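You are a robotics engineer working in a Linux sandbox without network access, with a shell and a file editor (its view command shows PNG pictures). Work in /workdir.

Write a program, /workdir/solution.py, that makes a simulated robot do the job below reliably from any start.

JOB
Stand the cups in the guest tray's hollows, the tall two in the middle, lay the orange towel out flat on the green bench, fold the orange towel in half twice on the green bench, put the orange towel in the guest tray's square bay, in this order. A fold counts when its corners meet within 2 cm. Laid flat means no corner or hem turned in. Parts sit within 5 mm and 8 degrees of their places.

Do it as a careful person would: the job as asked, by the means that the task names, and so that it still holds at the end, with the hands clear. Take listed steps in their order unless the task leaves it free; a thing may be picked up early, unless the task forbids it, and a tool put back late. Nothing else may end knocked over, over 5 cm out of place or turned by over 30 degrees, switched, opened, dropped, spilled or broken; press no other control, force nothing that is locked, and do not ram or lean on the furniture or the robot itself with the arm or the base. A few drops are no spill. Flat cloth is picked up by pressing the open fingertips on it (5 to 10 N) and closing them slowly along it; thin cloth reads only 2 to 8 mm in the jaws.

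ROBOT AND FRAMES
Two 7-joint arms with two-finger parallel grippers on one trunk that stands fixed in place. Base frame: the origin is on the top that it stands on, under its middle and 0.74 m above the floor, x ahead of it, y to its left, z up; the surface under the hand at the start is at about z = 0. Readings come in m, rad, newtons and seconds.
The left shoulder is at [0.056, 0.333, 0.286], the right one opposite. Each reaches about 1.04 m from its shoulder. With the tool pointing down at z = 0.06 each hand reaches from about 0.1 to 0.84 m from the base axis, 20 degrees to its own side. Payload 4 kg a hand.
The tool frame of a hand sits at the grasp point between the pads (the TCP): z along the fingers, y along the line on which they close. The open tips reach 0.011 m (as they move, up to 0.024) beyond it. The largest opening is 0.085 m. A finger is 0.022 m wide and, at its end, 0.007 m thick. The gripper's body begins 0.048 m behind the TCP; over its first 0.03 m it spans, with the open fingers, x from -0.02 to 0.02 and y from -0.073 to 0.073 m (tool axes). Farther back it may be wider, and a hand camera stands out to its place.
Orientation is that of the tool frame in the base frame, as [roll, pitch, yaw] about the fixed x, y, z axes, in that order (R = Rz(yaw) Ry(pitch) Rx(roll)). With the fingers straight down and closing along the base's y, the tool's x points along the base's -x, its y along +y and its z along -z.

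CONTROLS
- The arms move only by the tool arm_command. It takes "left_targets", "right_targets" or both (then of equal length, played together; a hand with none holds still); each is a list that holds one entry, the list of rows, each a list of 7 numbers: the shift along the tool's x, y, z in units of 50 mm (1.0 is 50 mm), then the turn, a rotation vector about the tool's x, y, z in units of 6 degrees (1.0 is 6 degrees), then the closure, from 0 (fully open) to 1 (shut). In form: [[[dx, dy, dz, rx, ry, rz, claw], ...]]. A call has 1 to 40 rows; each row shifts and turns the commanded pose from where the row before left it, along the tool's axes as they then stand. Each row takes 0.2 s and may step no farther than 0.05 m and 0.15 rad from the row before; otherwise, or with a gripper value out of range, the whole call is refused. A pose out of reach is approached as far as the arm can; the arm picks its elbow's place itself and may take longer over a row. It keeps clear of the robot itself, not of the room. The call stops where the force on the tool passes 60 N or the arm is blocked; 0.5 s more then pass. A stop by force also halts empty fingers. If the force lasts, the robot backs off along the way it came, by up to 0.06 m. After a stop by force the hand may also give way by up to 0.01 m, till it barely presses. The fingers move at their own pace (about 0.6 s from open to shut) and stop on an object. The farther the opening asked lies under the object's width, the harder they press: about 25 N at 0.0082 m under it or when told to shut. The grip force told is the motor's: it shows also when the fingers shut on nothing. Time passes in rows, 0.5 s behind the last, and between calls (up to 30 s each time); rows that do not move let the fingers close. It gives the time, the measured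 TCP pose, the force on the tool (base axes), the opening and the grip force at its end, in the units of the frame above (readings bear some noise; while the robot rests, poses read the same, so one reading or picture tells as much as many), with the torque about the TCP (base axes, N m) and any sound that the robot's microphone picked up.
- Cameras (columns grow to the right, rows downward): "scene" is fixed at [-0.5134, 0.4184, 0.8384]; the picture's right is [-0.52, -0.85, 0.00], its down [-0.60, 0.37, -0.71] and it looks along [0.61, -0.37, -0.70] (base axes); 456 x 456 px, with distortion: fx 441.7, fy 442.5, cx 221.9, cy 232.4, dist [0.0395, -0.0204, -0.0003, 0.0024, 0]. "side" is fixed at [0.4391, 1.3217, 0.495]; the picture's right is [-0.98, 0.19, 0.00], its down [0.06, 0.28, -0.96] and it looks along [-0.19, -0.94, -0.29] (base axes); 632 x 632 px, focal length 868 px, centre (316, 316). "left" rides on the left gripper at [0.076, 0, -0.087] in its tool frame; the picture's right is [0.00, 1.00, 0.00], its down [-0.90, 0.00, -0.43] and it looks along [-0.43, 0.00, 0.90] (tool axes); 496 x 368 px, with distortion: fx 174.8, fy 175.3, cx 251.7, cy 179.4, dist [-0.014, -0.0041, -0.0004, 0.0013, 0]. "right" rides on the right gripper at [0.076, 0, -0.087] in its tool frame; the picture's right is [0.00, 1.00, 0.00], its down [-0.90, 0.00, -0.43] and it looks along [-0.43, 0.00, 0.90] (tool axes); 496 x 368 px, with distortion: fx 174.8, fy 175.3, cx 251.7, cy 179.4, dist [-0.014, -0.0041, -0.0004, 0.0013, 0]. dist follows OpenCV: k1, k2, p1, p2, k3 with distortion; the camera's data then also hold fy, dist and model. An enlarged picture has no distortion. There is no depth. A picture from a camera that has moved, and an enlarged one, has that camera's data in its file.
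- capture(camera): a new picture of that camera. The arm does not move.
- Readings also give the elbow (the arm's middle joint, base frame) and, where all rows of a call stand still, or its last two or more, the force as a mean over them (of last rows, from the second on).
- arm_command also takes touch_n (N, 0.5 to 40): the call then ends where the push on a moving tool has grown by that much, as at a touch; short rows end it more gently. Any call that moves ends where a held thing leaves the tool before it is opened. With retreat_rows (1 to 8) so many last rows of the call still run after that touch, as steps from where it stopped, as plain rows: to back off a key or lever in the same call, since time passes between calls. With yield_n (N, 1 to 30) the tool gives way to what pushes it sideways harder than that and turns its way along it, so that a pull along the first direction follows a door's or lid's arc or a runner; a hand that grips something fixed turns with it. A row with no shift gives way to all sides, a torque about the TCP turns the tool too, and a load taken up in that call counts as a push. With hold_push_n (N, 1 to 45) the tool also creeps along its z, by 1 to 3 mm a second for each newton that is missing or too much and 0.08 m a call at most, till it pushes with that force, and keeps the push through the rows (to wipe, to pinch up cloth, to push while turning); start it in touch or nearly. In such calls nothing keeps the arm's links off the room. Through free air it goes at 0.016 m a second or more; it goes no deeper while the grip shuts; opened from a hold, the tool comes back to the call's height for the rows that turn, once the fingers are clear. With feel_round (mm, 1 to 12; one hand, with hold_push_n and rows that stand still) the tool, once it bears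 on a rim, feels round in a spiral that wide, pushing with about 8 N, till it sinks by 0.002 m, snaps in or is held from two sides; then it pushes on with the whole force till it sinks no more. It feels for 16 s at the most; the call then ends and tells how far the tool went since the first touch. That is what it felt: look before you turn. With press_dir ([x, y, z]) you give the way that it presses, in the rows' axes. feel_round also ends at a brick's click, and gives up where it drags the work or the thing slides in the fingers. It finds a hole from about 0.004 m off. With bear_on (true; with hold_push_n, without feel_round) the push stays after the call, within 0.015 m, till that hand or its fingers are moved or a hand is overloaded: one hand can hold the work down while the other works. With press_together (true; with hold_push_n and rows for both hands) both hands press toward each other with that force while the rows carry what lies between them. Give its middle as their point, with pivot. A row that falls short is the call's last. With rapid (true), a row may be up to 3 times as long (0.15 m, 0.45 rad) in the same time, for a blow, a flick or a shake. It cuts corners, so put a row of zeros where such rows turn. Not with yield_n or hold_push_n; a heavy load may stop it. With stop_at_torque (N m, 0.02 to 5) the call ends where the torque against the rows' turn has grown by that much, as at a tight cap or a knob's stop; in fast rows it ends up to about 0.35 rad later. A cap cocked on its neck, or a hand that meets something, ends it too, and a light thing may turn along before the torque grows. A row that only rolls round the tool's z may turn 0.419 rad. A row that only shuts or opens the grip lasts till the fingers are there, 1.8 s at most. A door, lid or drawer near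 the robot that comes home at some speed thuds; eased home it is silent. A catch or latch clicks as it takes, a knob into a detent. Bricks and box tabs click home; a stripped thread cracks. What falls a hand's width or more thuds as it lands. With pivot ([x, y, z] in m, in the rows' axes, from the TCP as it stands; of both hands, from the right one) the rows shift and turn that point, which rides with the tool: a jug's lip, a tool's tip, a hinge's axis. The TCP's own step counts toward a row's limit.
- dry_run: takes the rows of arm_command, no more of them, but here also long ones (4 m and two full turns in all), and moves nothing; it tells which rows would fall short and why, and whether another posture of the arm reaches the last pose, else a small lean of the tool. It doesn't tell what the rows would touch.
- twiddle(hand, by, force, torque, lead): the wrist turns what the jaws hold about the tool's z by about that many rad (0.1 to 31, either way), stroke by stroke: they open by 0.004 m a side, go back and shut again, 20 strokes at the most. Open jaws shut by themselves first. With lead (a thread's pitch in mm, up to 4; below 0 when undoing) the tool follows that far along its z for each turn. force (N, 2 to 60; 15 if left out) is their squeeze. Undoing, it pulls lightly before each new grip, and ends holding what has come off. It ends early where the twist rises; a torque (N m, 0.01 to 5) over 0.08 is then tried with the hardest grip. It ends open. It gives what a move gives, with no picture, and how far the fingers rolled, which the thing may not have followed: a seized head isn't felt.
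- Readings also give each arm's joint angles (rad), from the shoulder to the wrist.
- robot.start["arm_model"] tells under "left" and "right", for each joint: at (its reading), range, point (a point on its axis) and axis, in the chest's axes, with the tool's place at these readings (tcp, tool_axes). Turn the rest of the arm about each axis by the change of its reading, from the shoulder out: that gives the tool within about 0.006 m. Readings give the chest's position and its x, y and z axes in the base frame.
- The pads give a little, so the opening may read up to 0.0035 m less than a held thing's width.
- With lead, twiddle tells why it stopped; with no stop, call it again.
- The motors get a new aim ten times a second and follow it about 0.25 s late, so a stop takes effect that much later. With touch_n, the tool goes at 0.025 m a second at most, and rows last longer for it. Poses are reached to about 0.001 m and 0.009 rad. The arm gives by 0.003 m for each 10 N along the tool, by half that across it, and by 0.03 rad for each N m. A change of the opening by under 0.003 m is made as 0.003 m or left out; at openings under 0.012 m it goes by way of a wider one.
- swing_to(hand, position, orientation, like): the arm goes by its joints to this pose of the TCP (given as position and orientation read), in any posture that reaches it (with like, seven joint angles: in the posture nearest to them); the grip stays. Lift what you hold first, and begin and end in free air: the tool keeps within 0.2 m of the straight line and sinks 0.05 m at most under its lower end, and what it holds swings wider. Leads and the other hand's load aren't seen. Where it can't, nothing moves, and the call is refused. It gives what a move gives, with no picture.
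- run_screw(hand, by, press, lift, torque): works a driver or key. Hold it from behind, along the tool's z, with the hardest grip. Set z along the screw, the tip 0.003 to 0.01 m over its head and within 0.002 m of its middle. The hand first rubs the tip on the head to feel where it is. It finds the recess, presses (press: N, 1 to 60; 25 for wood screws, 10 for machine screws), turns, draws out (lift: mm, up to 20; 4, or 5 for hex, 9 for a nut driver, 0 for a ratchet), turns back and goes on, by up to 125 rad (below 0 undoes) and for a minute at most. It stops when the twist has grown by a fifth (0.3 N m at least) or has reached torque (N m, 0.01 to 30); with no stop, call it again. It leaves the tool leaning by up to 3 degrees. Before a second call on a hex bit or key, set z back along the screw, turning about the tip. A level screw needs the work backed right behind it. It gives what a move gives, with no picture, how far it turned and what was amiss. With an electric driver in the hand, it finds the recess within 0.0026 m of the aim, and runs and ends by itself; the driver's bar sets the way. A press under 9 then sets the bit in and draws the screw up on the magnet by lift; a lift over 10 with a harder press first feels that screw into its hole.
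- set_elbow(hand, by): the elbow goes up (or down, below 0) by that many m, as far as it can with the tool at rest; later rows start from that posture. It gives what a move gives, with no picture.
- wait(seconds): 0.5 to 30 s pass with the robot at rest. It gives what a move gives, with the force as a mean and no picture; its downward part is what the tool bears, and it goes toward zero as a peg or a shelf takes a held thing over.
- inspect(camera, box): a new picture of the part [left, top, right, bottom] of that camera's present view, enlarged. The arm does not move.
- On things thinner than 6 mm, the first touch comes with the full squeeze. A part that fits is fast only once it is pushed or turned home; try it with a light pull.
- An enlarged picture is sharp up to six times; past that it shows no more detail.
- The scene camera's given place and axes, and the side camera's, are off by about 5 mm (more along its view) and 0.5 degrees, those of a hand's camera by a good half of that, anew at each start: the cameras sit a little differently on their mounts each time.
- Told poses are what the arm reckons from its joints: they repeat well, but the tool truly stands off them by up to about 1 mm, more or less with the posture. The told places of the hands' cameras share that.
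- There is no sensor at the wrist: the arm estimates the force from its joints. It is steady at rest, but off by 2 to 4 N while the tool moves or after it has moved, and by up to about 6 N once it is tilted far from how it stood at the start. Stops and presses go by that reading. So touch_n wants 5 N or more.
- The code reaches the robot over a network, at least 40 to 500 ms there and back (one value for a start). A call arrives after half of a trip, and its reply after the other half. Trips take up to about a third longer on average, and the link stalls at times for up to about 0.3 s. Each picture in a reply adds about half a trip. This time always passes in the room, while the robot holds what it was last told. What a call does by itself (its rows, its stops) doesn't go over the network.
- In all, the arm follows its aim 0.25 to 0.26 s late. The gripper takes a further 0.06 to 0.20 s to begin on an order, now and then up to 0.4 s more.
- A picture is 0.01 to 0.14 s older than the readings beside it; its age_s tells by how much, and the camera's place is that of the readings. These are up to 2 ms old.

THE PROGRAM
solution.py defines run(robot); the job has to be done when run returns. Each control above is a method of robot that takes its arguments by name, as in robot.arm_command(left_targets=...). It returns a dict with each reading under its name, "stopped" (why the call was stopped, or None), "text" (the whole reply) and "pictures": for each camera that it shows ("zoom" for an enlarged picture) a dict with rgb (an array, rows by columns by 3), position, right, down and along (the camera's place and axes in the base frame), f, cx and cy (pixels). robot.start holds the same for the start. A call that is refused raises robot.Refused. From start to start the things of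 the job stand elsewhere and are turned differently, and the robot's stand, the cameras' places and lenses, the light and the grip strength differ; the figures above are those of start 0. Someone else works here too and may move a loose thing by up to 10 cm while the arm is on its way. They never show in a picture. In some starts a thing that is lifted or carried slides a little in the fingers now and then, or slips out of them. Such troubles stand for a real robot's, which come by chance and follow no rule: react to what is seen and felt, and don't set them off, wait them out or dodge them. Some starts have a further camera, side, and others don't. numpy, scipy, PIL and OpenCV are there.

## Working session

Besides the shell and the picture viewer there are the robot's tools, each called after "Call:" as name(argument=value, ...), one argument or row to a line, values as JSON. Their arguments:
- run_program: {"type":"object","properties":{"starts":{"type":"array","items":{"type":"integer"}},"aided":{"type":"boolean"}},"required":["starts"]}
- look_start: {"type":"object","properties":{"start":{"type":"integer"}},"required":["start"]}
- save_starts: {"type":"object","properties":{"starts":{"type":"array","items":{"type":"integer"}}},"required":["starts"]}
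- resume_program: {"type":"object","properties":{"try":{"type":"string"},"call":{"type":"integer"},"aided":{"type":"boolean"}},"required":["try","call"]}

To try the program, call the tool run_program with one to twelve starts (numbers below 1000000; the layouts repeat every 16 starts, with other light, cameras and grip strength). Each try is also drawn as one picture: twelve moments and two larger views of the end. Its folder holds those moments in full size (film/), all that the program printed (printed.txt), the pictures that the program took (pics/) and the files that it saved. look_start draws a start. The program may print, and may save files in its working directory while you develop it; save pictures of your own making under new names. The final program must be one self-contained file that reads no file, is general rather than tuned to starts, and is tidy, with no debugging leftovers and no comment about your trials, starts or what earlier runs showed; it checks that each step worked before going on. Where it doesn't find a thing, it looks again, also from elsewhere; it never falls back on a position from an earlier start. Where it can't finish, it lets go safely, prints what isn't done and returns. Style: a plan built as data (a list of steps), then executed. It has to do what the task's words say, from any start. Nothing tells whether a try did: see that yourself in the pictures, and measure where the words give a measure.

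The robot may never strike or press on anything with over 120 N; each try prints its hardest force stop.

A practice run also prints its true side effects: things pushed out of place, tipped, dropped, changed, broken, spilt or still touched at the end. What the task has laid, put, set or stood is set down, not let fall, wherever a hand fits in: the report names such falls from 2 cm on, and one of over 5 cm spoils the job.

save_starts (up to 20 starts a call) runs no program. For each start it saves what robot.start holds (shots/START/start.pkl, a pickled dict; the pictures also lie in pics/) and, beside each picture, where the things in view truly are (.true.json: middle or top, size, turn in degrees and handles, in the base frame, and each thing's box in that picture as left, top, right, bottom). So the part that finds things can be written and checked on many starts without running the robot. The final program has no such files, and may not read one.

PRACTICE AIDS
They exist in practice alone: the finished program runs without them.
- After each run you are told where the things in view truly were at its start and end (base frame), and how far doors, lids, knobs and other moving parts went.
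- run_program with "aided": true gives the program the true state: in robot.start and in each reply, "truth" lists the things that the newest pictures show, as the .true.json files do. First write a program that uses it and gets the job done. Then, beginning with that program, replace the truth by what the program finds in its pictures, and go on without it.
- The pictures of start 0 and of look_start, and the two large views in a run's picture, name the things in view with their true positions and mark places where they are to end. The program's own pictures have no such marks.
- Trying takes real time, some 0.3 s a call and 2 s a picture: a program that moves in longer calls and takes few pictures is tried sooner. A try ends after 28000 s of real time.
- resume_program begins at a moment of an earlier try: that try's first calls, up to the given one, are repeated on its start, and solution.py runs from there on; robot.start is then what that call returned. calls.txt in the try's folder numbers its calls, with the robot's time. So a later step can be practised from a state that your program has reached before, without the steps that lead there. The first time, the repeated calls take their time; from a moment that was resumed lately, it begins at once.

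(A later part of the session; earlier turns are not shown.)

```bash
cd /workdir && cat src/30_outline.py src/45_spread.py
```

```text
# ---------------------------------------------------------------- seeing the towel

TOWEL_SIDE = 0.275


class Outline:
    """The towel's outline on a top view, counter-clockwise in steps of 2 mm."""

    def __init__(self, view, mask):
        self.view, self.mask = view, mask
        self.area = mask.sum() * view.cell ** 2
        self.centre = view.grid[mask].mean(axis=0)
        self.whole = not (ndimage.binary_dilation(mask, iterations=3) & ~ndimage.binary_erosion(view.seen)).any()
        contours, _ = cv2.findContours(mask.astype(np.uint8), cv2.RETR_EXTERNAL, cv2.CHAIN_APPROX_NONE)
        line = view.place(max(contours, key=len)[:, 0, ::-1])
        if cv2.contourArea(line.astype(np.float32), True) < 0:
            line = line[::-1]
        line = ndimage.gaussian_filter1d(line, 1.0, axis=0, mode="wrap")
        line = np.vstack([line, line[:1]])
        run = np.concatenate([[0], np.cumsum(np.linalg.norm(np.diff(line, axis=0), axis=1))])
        self.line = np.stack([np.interp(np.arange(0, run[-1], 0.002), run, line[:, k]) for k in (0, 1)], axis=1)

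    def angles(self, steps):
        """The inner angle at each point of the outline, between the points so many steps before and after."""
        ahead, behind = np.roll(self.line, -steps, 0) - self.line, np.roll(self.line, steps, 0) - self.line
        return (np.arctan2(behind[:, 1], behind[:, 0]) - np.arctan2(ahead[:, 1], ahead[:, 0])) % (2 * np.pi)

    def tips(self):
        """Indices of the points where the outline comes to a tip."""
        angle = (self.angles(7) + self.angles(14)) / 2
        sharpest = ndimage.minimum_filter1d(angle, 21, mode="wrap")
        return np.flatnonzero((angle == sharpest) & (angle < np.radians(140)))

    def inward(self, index):
        near = self.line[np.arange(index - 16, index + 17) % len(self.line)]
        return unit(near.mean(axis=0) - self.line[index])

    def stretch(self, first, last):
        return self.line[np.arange(first, first + (last - first) % len(self.line) + 1) % len(self.line)]

    @cached_property
    def quad(self):
        return fit_quad(self.line)

    @cached_property
    def corners(self):
        """The points of the outline that are nearest to the quad's corners."""
        return self.line[np.linalg.norm(self.line[:, None] - self.quad, axis=-1).argmin(axis=0)]

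    @property
    def sides(self):
        return np.linalg.norm(np.roll(self.corners, -1, 0) - self.corners, axis=1)

    @property
    def lacks(self):
        """For each corner of the quad, how far short of it the cloth ends."""
        return np.linalg.norm(self.corners - self.quad, axis=1)

    @property
    def bluntness(self):
        """The same, with more added where the cloth does not come to a square tip, as where a corner is turned in."""
        near = np.linalg.norm(self.line - self.corners[:, None], axis=-1) < 0.012
        return self.lacks + 0.03 * (np.where(near, self.angles(8), np.pi).min(axis=1) - np.radians(100))

    def cover(self, points):
        """The share of each row of points that lies on cloth."""
        return self.view.value(self.mask, points).mean(axis=-1)


def find_towel(view, tray):
    """The outline of the largest orange patch on the bench or the tray, or None. The wood is near that colour, so over
    the tray only a full orange counts."""
    strong = opened((view.red > 0.45) & (view.yellow > 0.1) & view.seen, max(1, round(0.004 / view.cell)))
    weak = (view.red > 0.24) & (view.yellow > -0.05) & view.seen
    wood = tray.covers(view.grid, 0.012)
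    weak &= ~wood | (ndimage.binary_dilation(strong, disc(max(1, round(0.003 / view.cell)))) & (view.red > 0.42))
    ground = wood | (np.abs(view.red - view.yellow) < 0.12) & (np.abs(view.red) < 0.12)
    labels, count = ndimage.label(opened(weak, 1))
    seeds = np.bincount(labels[strong], minlength=count + 1)[1:] * view.cell ** 2
    for label in 1 + np.argsort(-seeds)[:np.sum(seeds > 0.003)]:
        mask = ndimage.binary_fill_holes(labels == label)
        round_it = (cv2.dilate(np.uint8(mask), disc(round(0.015 / view.cell))) > 0) & ~mask & view.seen
        if ground[round_it].mean() > 0.4:
            return Outline(view, mask)
    return None


TOWEL_VANTAGES = ((0.42, -0.12), (0.4, 0.15), (0.35, -0.35), (0.25, -0.05), (0.45, 0.4))


def towel_from(job, spot, half, z):
    """The towel's outline in an enlarged picture round this spot, or None."""
    job.rig.look_from(np.array([min(spot[0] + 0.02, 0.5), max(spot[1], -0.15)]), 0.33, 0.7)
    picture = job.rig.close_up(square(spot, half, 0.0))
    towel = find_towel(TopView(picture, spot, half + 0.03, z), job.tray)
    if towel and towel.area < 0.035 and not job.folds:
        return find_towel(TopView(picture, spot, half + 0.03, 0.012), job.tray)
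    return towel


def look_at_towel(job):
    """Take the towel's whole outline: where it was left, or else wherever it is found."""
    z = 0.002 + 0.002 * job.folds
    for spot, half in [job.towel_left] * bool(job.towel_left) + [(np.array(spot), 0.32) for spot in TOWEL_VANTAGES]:
        towel = towel_from(job, spot, half, z)
        for _ in range(2):
            if towel and (half > 0.25 or not towel.whole):
                half = 0.2
                towel = towel_from(job, towel.centre, half, z)
        if towel and towel.whole:
            job.towel, job.towel_left = towel, (towel.centre, 0.2)
            seen_towel(job)  # DEV
            return
    raise Trouble("the towel is nowhere to be seen")


def rank_edges(outline):
    """Pairs of tips, likeliest first, that may be the two ends of one hem."""
    tips, angle = outline.tips(), outline.angles(14)
    ranked = []
    for first, last in permutations(tips, 2):
        a, b = outline.line[first], outline.line[last]
        between, span = outline.stretch(first, last), dist(a, b)
        if span < 0.15 or 0.002 * len(between) > 1.6 * span:
            continue
        inward = (between - a) @ leftward(unit(b - a))
        crooked = 0.5 * np.abs(inward).mean() + 2.5 * np.maximum(inward, 0).mean()
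        blunt = sum(max(0.0, angle[i] - np.radians(95)) for i in (first, last))
        misfit = max(0.4 * (TOWEL_SIDE - span), 2 * (span - TOWEL_SIDE - 0.008), 0)
        ranked.append((crooked + 0.03 * blunt + misfit, first, last))
    return sorted(ranked)


def fit_quad(line):
    """The four corners, counter-clockwise, where straight lines along an outline's four sides meet."""
    corners = cv2.boxPoints(cv2.minAreaRect((1000 * line).astype(np.float32))).astype(float) / 1000
    if cv2.contourArea(corners.astype(np.float32), True) < 0:
        corners = corners[::-1]
    for band in (0.03, 0.012, 0.006):
        sides = []
        for a, b in zip(corners, np.roll(corners, -1, 0)):
            along = (line - a) @ unit(b - a) / dist(a, b)
            near = line[(along > 0.12) & (along < 0.88) & (np.abs((line - a) @ leftward(unit(b - a))) < band)]
            if len(near) < 10:
                near = np.array([a, b])
            dx, dy, x, y = cv2.fitLine((1000 * near).astype(np.float32), cv2.DIST_L1, 0, 0.01, 0.001).ravel()
            sides.append([-dy, dx, (dx * y - dy * x) / 1000])
        sides = np.array(sides, float)
        corners = np.array([np.linalg.lstsq(sides[[k - 1, k], :2], sides[[k - 1, k], 2], rcond=None)[0] for k in range(4)])
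    return corners

# ---------------------------------------------------------------- laying the towel flat

PINCH = 0.035                        # opening of the jaws for a pinch of one layer
HANG = 0.305                         # height from which the towel hangs free by an edge
HANG_BY_CORNER = 0.41
LAYING = ((0.0, 0.275), (0.02, 0.254), (0.085, 0.236), (0.135, 0.19), (0.28, 0.043), (0.29, 0.03))  # run, height
LANDING = ((0.0, 0.0, 0.02), (-0.004, 0.012, 0.002), (0.04, 0.0, 0.002))  # onward, inward, height


def spots_near(outline, index, heading):
    """Grips near a tip of the outline that have cloth under and between both fingers, with their costs."""
    pad = np.array(list(product((-0.009, -0.003, 0.003, 0.009), (PINCH / 2 + 0.002, PINCH / 2 + 0.008))))
    between = np.array(list(product((-0.009, 0, 0.009), np.linspace(-PINCH / 2, PINCH / 2, 7))))
    offsets = 0.003 * np.array(list(product(range(-18, 19), repeat=2)))
    places = outline.line[index] + offsets[np.argsort(np.linalg.norm(offsets, axis=1))]
    spots = []
    for turn in np.radians(range(-75, 76, 15)):
        axes = np.array([toward(heading + turn), leftward(toward(heading + turn))])
        covered = [outline.cover(places[:, None] + part @ axes) for part in (between, pad, -pad)]
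        good = places[(covered[0] > 0.95) & (covered[1] > 0.7) & (covered[2] > 0.7)]
        spots += [(dist(place, outline.line[index]) + 0.006 * abs(turn), Pose(place, 0.0, heading + turn, PINCH))
                  for place in good[:41:40]]
    return sorted(spots, key=lambda spot: spot[0])


@dataclass
class Edge:
    """An edge of the towel to lift it by: the outline's points at its ends, by hand."""
    outline: Outline
    ends: dict
    inward: np.ndarray
    clean: bool

    @property
    def middle(self):
        return self.outline.line[list(self.ends.values())].mean(axis=0)

    @property
    def along(self):
        return unit(self.outline.line[self.ends["left"]] - self.outline.line[self.ends["right"]])

    @property
    def heading(self):
        return bearing(self.along) - np.pi / 2

    @property
    def onward(self):
        """Whether the edge gets laid away from the robot (1) or toward it (-1), so that the same face stays up."""
        return -np.sign(self.inward @ toward(self.heading))

    def spots(self, hand):
        if not self.clean:
            return spots_near(self.outline, self.ends[hand], self.heading)
        end, along = self.outline.line[self.ends[hand]], -SIDE[hand] * self.along
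        return [(deeper, Pose(end + (0.025 + deeper) * along + (0.012 + deeper / 2) * self.inward, 0.0, self.heading, PINCH))
                for deeper in (0.0, 0.009, 0.018)]

    def way(self, hand, grip, centre):
        """The poses of one hand: pinch, turn the edge square to the robot, hang, lay down."""
        half = dist(*self.outline.line[list(self.ends.values())]) / 2 - 0.04
        start = centre - [0.2 if self.onward > 0 else -0.165, 0]
        across = leftward(toward(grip.heading))
        shut = grip.shifted(-SIDE[hand] * np.sign(across @ self.along) * across * self.clean * PINCH / 2).but(opening=0.0)
        turning = [Pose((1 - f) * self.middle + f * start + SIDE[hand] * half * leftward(toward((1 - f) * self.heading)),
                        0.11 + f * (HANG - 0.11), grip.heading - f * self.heading, 0.0, (1 - f) * grip.lean)
                   for f in np.linspace(0, 1, 4)]
        return [grip, shut] + turning + [turning[-1].shifted([self.onward * run, 0]).but(z=z) for run, z in LAYING]


@dataclass
class Laid:
    """What the hands know of the edge that they laid down last."""
    middle: np.ndarray
    onward: float
    trusted: bool                    # it was a single hem, and laying it once more is worth a try

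    def is_same(self, edge):
        return dist(edge.middle, self.middle) < 0.06


def likely_edges(outline, laid):
    """The outline's edges, those first that most likely are one hem from corner to corner."""
    edges = []
    for cost, first, last in rank_edges(outline):
        a, b = outline.line[first], outline.line[last]
        ends = dict(zip(("right", "left"), sorted((first, last), key=lambda i: bearing(outline.line[i] + [0.1, 0]))))
        edge = Edge(outline, ends, leftward(unit(b - a)), cost < 0.012 and dist(a, b) > 0.25)
        if laid and laid.is_same(edge):
            cost += -0.01 if laid.trusted else 0.04
        edges.append((cost + 0.003 * edge.clean * abs(edge.heading), edge))
    return [edge for _, edge in sorted(edges, key=lambda pair: pair[0])]


def held_apart(ways, span):
    """These ways, with the hands so far apart from the lift on."""
    middles = [(p.xy + q.xy) / 2 for p, q in zip(*ways.values())]
    return {h: way[:2] + [p.but(xy=m + span / 2 * unit(p.xy - m)) for p, m in zip(way[2:], middles[2:])] for h, way in ways.items()}


def plan_spread(rig, edge, centre, allowed):
    """The cheapest pair of ways for this edge that keeps the arms apart, or None."""
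    choices = {h: [] for h in HANDS}
    for h in HANDS:
        spots = [spot for spot in edge.spots(h) if allowed(spot[1])][:10]
        for (cost, grip), lean in product(spots, (0, 0.12, -0.12, 0.24, -0.24)):
            choices[h] += [(cost + 0.04 * effort, way) for effort, way in rig.fits(h, edge.way(h, grip.but(lean=lean), centre))]
    slack = 0.006 if edge.clean else 0.0
    return rig.easiest_pair(choices, lambda ways: held_apart(ways, dist(ways["left"][1].xy, ways["right"][1].xy) + slack))


def spread(job, edge, ways):
    """Lift the towel by both ends of an edge, draw that edge taut and lay the towel down, dragging it out."""
    rig, grips = job.rig, together(ways, 0)
    holding = pinch(rig, grips, inner_fingers(grips) if edge.clean else both_fingers(HANDS))
    if len(holding) < 2:
        job.missed += [grips[h].xy for h in HANDS if h not in holding]
        return smooth_out(rig, {h: 0.04 for h in HANDS}, inner_fingers(grips))
    hem = edge.clean and max(rig.width(h) for h in HANDS) < 2.3 * LAYER
    job.towel_left = job.work, 0.2
    again = job.laid is not None and job.laid.is_same(edge)
    job.missed, job.laid = [], Laid((ways["left"][-1].xy + ways["right"][-1].xy) / 2, edge.onward, hem and not again)
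    rig.move({h: way[2:6] for h, way in ways.items()}, step=0.035)
    show(rig, 'hang')  # DEV
    if not edge.clean and all(holds(rig, h) for h in HANDS):
        rig.move({h: way[5:6] for h, way in held_apart(ways, 0.29).items()}, step=0.003, touch_n=6)
        ways = held_apart(ways, dist(rig.pose["left"].xy, rig.pose["right"].xy) - 0.002)
        note('SPAN', dist(rig.pose["left"].xy, rig.pose["right"].xy))  # DEV
    holding = [h for h in HANDS if holds(rig, h)]
    if len(holding) == 2:
        rig.move({h: way[6:] for h, way in ways.items()}, step=0.025)
        rig.move({h: [way[-1].shifted([edge.onward * onward, -SIDE[h] * inward]).but(z=z) for onward, inward, z in LANDING]
                  for h, way in ways.items()}, step=0.008)
        smooth_out(rig, {h: PINCH for h in HANDS}, inner_fingers(rig.pose))
    elif holding:
        job.laid = None
        rig.park(OTHER[holding[0]])
        rig.go(holding[0], *held_apart(ways, 0.001)[holding[0]][6:], step=0.025)
        smooth_out(rig, {holding[0]: PINCH}, both_fingers(holding))


def hang_out(job, tips):
    """Lift the towel by its top layer at one of these tips, so that it falls open, and lay it down at length."""
    rig, towel = job.rig, job.towel
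    start = job.work - [0.23, 0]
    for index, hand in product(tips, ("right", "left")):
        outward = -towel.inward(index)
        spots = [spot for _, spot in spots_near(towel, index, bearing(outward) + np.pi / 2) if job.allows(spot)]
        if not spots:
            continue
        grip = spots[0].but(opening=PINCH - 0.004)
        shut = grip.but(opening=0.0)
        hanging = shut.but(xy=start, z=HANG_BY_CORNER, heading=grip.heading - wrap(bearing(outward)))
        laying = ((0.02, 0.36), (0.08, 0.32), (0.36, 0.016), (0.38, 0.006))
        way = rig.fit(hand, [grip, shut.but(z=0.2), shut.blend(hanging, 0.5).but(xy=job.work, z=0.36), hanging]
                      + [hanging.shifted([run, 0]).but(z=z) for run, z in laying])
        if way:
            break
    else:
        raise Trouble("no hand gets to a corner of the towel")
    if pinch(rig, {hand: way[0]}, both_fingers([hand])):
        job.missed, job.laid, job.open_corner, job.towel_left = [], None, None, (job.work, 0.22)
        rig.go(hand, *way[1:], step=0.03)
    else:
        job.missed.append(grip.xy)
    smooth_out(rig, {hand: PINCH}, both_fingers([hand]))


def lies_flat(job):
    """Whether the towel shows its full square. The more it has been handled, the more waviness is let pass."""
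    towel, slack = job.towel, min(max(job.passes - 4, 0) / 5, 1.0)
    return (towel.area > 0.0728 - 0.002 * slack and towel.bluntness.max() < 0.013 + 0.003 * slack
            and towel.sides.min() > 0.26 - 0.008 * slack)


def flatten(job):
    """One go at the towel: spread it by an edge or, where that gets no further, let it fall open from a corner."""
    towel, job.folds = job.towel, 0
    job.passes += 1
    job.idle = 0 if towel.area > min(job.most_seen + 0.003, 0.07) else job.idle + 1
    job.most_seen = max(job.most_seen, towel.area)
    if towel.area > 0.024 or job.open_corner is None:
        for edge in likely_edges(towel, job.laid) if job.idle < 3 or job.missed else []:
            ways = plan_spread(job.rig, edge, job.work, job.allows)
            if ways:
                job.open_corner = None
                seen_plan(job, edge, ways)  # DEV
                return spread(job, edge, ways)
    sharpness = towel.angles(14) if job.open_corner is None else np.linalg.norm(towel.line - job.open_corner, axis=1)
    job.most_seen = 0.0
    note('HANGOUT')  # DEV
    hang_out(job, sorted(towel.tips(), key=lambda index: sharpness[index]))
```

```bash
cd /workdir && cat dev/devhead.py dev/devtail.py dev/xlib.py dev/x4.py dev/x5.py dev/v.sh dev/mk.sh dev/rs.py; ls runs | tail -20
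```

```text
# ---- dev only
import os, time, pickle
def note(*a):
    with open('log.txt','a') as f: print(*[np.round(x,4).tolist() if isinstance(x,np.ndarray) else round(x,4) if isinstance(x,float) else x for x in a],file=f)
def note_reply(rig,control,r):
    if control in('capture','inspect'): return
    ex={k:v for k,v in r.items() if not k.startswith(('left_','right_','chest','left joints','right joints','stopped in')) and k not in('text','t','pictures','truth','stopped')}
    note('  t',r.get('t'),control[:3],*[f"| {h[0]} {np.round(r[h+'_position'],4).tolist()} F{r[h+'_force']} w{r[h+'_width']} g{r[h+'_gripper_force']} ez{r[h+'_elbow'][2]:.2f} q{np.round(r[h+'_joint angles'],1).tolist()}".replace(', ',',') for h in HANDS],str(r['stopped'] or '')[:90],str(ex or '')[:300])
def true_towel(rig):
    t=[t for t in rig.state.get('truth',[]) if t['name']=='orange towel']; return t[0] if t else None
def show(rig,tag=''):
    t=true_towel(rig)
    if t: note('TOWEL',tag,t['own_corners'],t['lies_open'],t['top_z'])
COUNT=[0]
def save_view(tag,view,marks=(),rig=None,lines=()):
    COUNT[0]+=1
    im=np.ascontiguousarray(np.clip(view.rgb*view.seen[...,None],0,255).astype(np.uint8)[...,::-1])
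    px=lambda p:tuple(int(round(v)) for v in ((np.asarray(p[:2])-view.origin)/view.cell)[::-1])
    for p in marks: cv2.circle(im,px(p),4,(255,255,255),1)
    for a,b in lines: cv2.line(im,px(a),px(b),(255,255,0),1)
    t=rig and true_towel(rig)
    if t:
        for p in t['own_corners']: cv2.circle(im,px(p),2,(255,0,0),-1)
    cv2.imwrite(f'v{COUNT[0]:02d}_{tag}.png',im)
    d=dict(view.picture.data); d['truth']=t; d['used']=(view.picture.position,view.picture.axes); d['origin']=view.origin; d['shape']=view.seen.shape
    pickle.dump(d,open(f'v{COUNT[0]:02d}_{tag}.pkl','wb'))
def keep(rig,tag,P):
    COUNT[0]+=1; d=dict(P.data); d['truth']=rig.state.get('truth'); d['pose']=rig.pose['left'].__dict__.copy(); d['mount']=rig.mount; pickle.dump(d,open(f'k{COUNT[0]:02d}_{tag}.pkl','wb'))
def things(rig,tag):
    note('CUPS',tag,[(t['name'][0],t['centre'],t['tilt']) for t in rig.state.get('truth',[]) if 'cup' in t['name'] or t['name']=='guest tray'])
def gaps(rig,tag,way=np.array([0,1.])):
    t=true_towel(rig)
    if t: C=np.array(t['own_corners']); note('GAPS',tag,'along',np.round(1000*C[:,:2]@way).astype(int),'across',np.round(1000*C[:,:2]@leftward(way)).astype(int),t['lies_open'],t['top_z'],'z',np.round(1000*C[:,2]).astype(int))
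def seen_towel(job):
    o,rig=job.towel,job.rig; tag=['s','fold1','fold2'][job.folds] if not job.tray.covers(o.centre,0) else 'bay'; t=true_towel(rig)
    show(rig,tag); save_view(tag,o.view,o.line[o.tips()],rig)
    if tag=='s': note('AREA',o.area,o.sides,o.bluntness,t and t['lies_open'])
    else: gaps(rig,{'fold1':'1','fold2':'2'}.get(tag,tag)); note('SIZE',np.round(1000*np.linalg.norm(o.quad-np.roll(o.quad,1,0),axis=1)).astype(int),np.round(1000*o.lacks).astype(int))
    if tag=='bay': note('BAY',np.round(1000*(o.quad.mean(0)-job.tray.bay)).astype(int),t and np.round(1000*(np.array(t['centre'][:2])-job.tray.bay)).astype(int),round(np.degrees(wrap(bearing(o.quad[0]-o.quad[1]+o.quad[3]-o.quad[2]),np.pi/2))))
def seen_plan(job,edge,ways):
    G=together(ways,0); o=job.towel; note('EDGE',edge.clean,min(job.rig.gap(*q) for q in zip(ways['left'],ways['right'])),G); save_view('plan',o.view,[p.xy for p in G.values()],job.rig,[[o.line[i] for i in edge.ends.values()]])
try: KK=int(os.getcwd().split('start')[-1])
except Exception: KK=0
def side_snap(rig,tag):
    if 'snap' in globals() and tag!='stroked':
        p=rig.pose['left']; snap(rig,tag,at_height(p.xy,min(p.z,0.09) if tag!='free' else 0.01),0.06,'left')
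_run=run
def run(robot):
    try: _run(robot)
    except Exception:
        import traceback; note(traceback.format_exc()); print('failed')

# ---- experiment helpers
def snap(rig,tag,look,half,cam='right'):
    position,axes=rig.measured(cam); lens=rig.lens
    pts=look+half*np.array(list(product((-1,1),(-1,1),(-0.5,0.5))))
    seen=(pts-position-axes@CAMERA_PLACE)@axes@CAMERA_AXES
    px=[lens['cx'],lens['cy']]+lens['f']*seen[:,:2]/np.maximum(seen[:,2:],0.02)
    size=np.array(lens['rgb'].shape[1::-1]); low=np.clip(px.min(0),0,size-40); high=np.clip(px.max(0),low+40,size)
    d=rig.call('inspect',camera=cam,box=[int(v) for v in (*low,*high)])['pictures']['zoom']
    COUNT[0]+=1; im=np.ascontiguousarray(np.asarray(d['rgb'])[...,::-1]); cv2.putText(im,f'{tag} w{1000*rig.width("left"):.1f}',(5,25),0,0.9,(255,0,0),2); cv2.imwrite(f'p{COUNT[0]:02d}_{tag}.png',im)
def quick_job(robot,tray=(0.42,0.23)):
    job=Job(robot); job.tray=Tray(np.array(tray),0.0)
    for t in robot.start.get('truth',[]):
        if t['name']=='guest tray': job.tray=Tray(np.array(t['centre'][:2]),0.0)
    job.rig.lens=job.rig.picture().data
    return job

def run(robot):
    job=quick_job(robot); rig=job.rig; recover(rig)
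    for i,step in enumerate(PLAN[1:]):
        ok=carry_out(job,replace(step,tries=min(step.tries,7)),i>0)
        note('DONE' if ok else 'DONE not')
        if not ok and not (i==1 and job.folds==1 or i==2 and job.folds==2): return
def own(rig,tag,z=None,half=0.05,hand='left'):
    p=rig.pose[hand]; snap(rig,tag,at_height(p.xy,p.z+0.005 if z is None else z),half,hand)
def after_fold1(robot):
    job=quick_job(robot); job.folds=1; job.towel_left=(job.work,0.18); look_at_towel(job)
    C=np.array(true_towel(job.rig)['own_corners']); job.laid=Laid(job.work,np.sign(job.towel.centre[0]-C[:,0].mean()),False); return job
def light_hem(rig,grip,inward,layers,shut_to,depth,roll,snaps=()):
    start=press_on(rig,{'left':grip},layers)['left'].shifted(up=PRESS-depth)
    shut=start.shifted(inward*start.opening/2).but(opening=0.0,roll=roll*start.roll); at=lambda o:start.blend(shut,1-o/start.opening)
    last=start.opening; first=True
    for o in (*snaps,shut_to):
        n=max(1,round((last-o)/CLOSING)); rig.go('left',*[at(x) for x in np.linspace(last,o,n+1)[0 if first else 1:]],at(o),pressing=True); last=o; first=False
        if snaps: own(rig,f'c{o*1e3:.0f}',0.01,0.035)
        note('W',o,rig.width('left'),rig.state['left_gripper_force'])
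    return at(shut_to)
def iron(rig,point,way,opening,layers,z=None):
    shut=rig.fit_all({'left':[Pose(point,0.0,bearing(way)+np.pi/2,0.0)]})['left'][0]
    rig.travel({'left':shut.but(z=0.05)}); rig.go('left',shut.but(z=0.02),shut.but(z=layers*LAYER+0.002)); smooth_out(rig,{'left':opening},{'left':-way},layers)
def page(job,over=None,bite=0.036,shut_to=0.006,depth=PRESS,roll=3.5,aside=0.014,short=0.01,snaps=(),zend=0.016,stroke=True):
    rig=job.rig; a,b,c,d=from_side(job.towel.quad,LEFT); inward,outward=leftward(unit(b-a)),leftward(unit(c-d)); aside*=job.laid.onward
    grip=hem_grip((a+b)/2+aside*unit(b-a),inward,2,bite)
    if over is not None: grip=Pose((a+b)/2+aside*unit(b-a)+inward*(bite+over)/2,0.0,grip.heading,bite-over)
    start=grip.shifted(inward*(grip.opening-shut_to)/2).but(z=0.02,opening=shut_to)
    end=Pose((c+d)/2+aside*unit(c-d)-outward*(bite+short),zend,grip.heading+wrap(bearing(outward)-bearing(inward)),shut_to)
    arc=[start.blend(end,(1-np.cos(t))/2).shifted(up=ARC*np.sin(t)) for t in np.linspace(0,np.pi,17)]
    st=[end.shifted(outward*run).but(z=z,opening=0.0) for run,z in ((-0.035,0.08),(-0.035,0.03),(-0.035,0.012),(bite+0.004,0.009),(bite+0.004,0.08))]
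    way=rig.fit_all({'left':[grip]+arc+st})['left']
    p=light_hem(rig,way[0],inward,2,shut_to,depth,roll,snaps); rig.go('left',p.shifted(up=depth),p.shifted(up=depth+0.004),*way[1:7],step=0.02); gaps(rig,'up'); own(rig,'up')
    rig.go('left',*way[7:18],step=0.02); gaps(rig,'laid'); own(rig,'laid',half=0.07)
    let_fall(rig,['left'],0*outward,0.0); gaps(rig,'free'); own(rig,'free',0.01,0.08)
    if stroke: rig.go('left',*way[-5:],step=0.015); gaps(rig,'stroked'); own(rig,'stroked',0.01,0.08)
    job.folds=2; job.towel_left=(a+b+3*c+3*d)/8,0.14
#!/bin/bash
# v.sh LIB "python body of run(robot)"
cd /workdir; { echo; echo "def run(robot):"; echo "$2" | sed 's/^/    /'; } > tmp/body.py; dev/mk3.sh dev/xlib.py $1 tmp/body.py >/dev/null
#!/bin/bash
cd /workdir; cat src/10_core.py dev/devhead.py "$@" > solution.py; python3 -m py_compile solution.py && date
"""rs.py N W runs...: summary and snaps of resumed runs"""
import sys,glob,re,ast,numpy as np
from PIL import Image,ImageDraw
n,w=int(sys.argv[1]),int(sys.argv[2]); h=w*3//4; ds=[d for r in sys.argv[3:] for d in sorted(glob.glob(f'/workdir/runs/{r}*'),key=lambda d:int(d.split('start')[1]))]
rows=[]
for d in ds:
    out=[d.split('/')[-1]]
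    for l in open(d+'/log.txt'):
        m=re.match(r'GAPS (\S+) along (\[.*?\]) across (\[.*?\]) (\S+) (\S+) z (\[.*?\])',l)
        if m:
            C=np.array([ast.literal_eval(m[2]),ast.literal_eval(m[3]),ast.literal_eval(m[6])]).T; D=np.linalg.norm(C[:,None]-C,axis=-1)
            out.append(f"{m[1]}={np.sort(D,axis=1)[:,1].max() if D.max()>150 else D.max():.0f}(z{float(m[5])*1e3:.0f})")
            if m[1] in('2','bay'): o=np.argsort(C[:,2]); out.append(' '.join(','.join(str(v) for v in (C[i]-C[o[0]])*[1,-1,1]) for i in o[1:]).join('[]'))
        if l.startswith('W '): v=l.split(); out.append(f'w{1e3*float(v[2]):.1f}g{float(v[3]):.0f}')
        if l.startswith(('TROUBLE','VAR','BAY')) or 'Error' in l: out.append(l.strip())
        if l.startswith('HELD'): out.append('H'+'/'.join(str(round(1e3*x,1)) for x in ast.literal_eval(l[5:])))
    print(*out)
    fs=sorted(glob.glob(d+'/p??_*.png')); rows+=[fs[i:i+n] for i in range(0,len(fs),n)]
if n:
  W=Image.new('RGB',(n*w,h*max(len(rows),1)))
  for r,fs in enumerate(rows):
    for i,f in enumerate(fs):
        im=Image.open(f).convert('RGB'); im=im.rotate(180) if '_s-' not in f else im; im.thumbnail((w,h),Image.LANCZOS); ImageDraw.Draw(im).text((2,2),f.split('/')[-2]+' '+f.split('/')[-1][:-4],fill=(0,0,255)); W.paste(im,(w*i,h*r))
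  W.save('/workdir/tmp/m.png')
029_start4
029_start5
029_start6
029_start7
029_start8
030_start0
030_start1
030_start10
030_start11
030_start2
030_start3
030_start4
030_start5
030_start6
030_start7
030_start8
030_start9
031_start1
032_start1
033_start1
```

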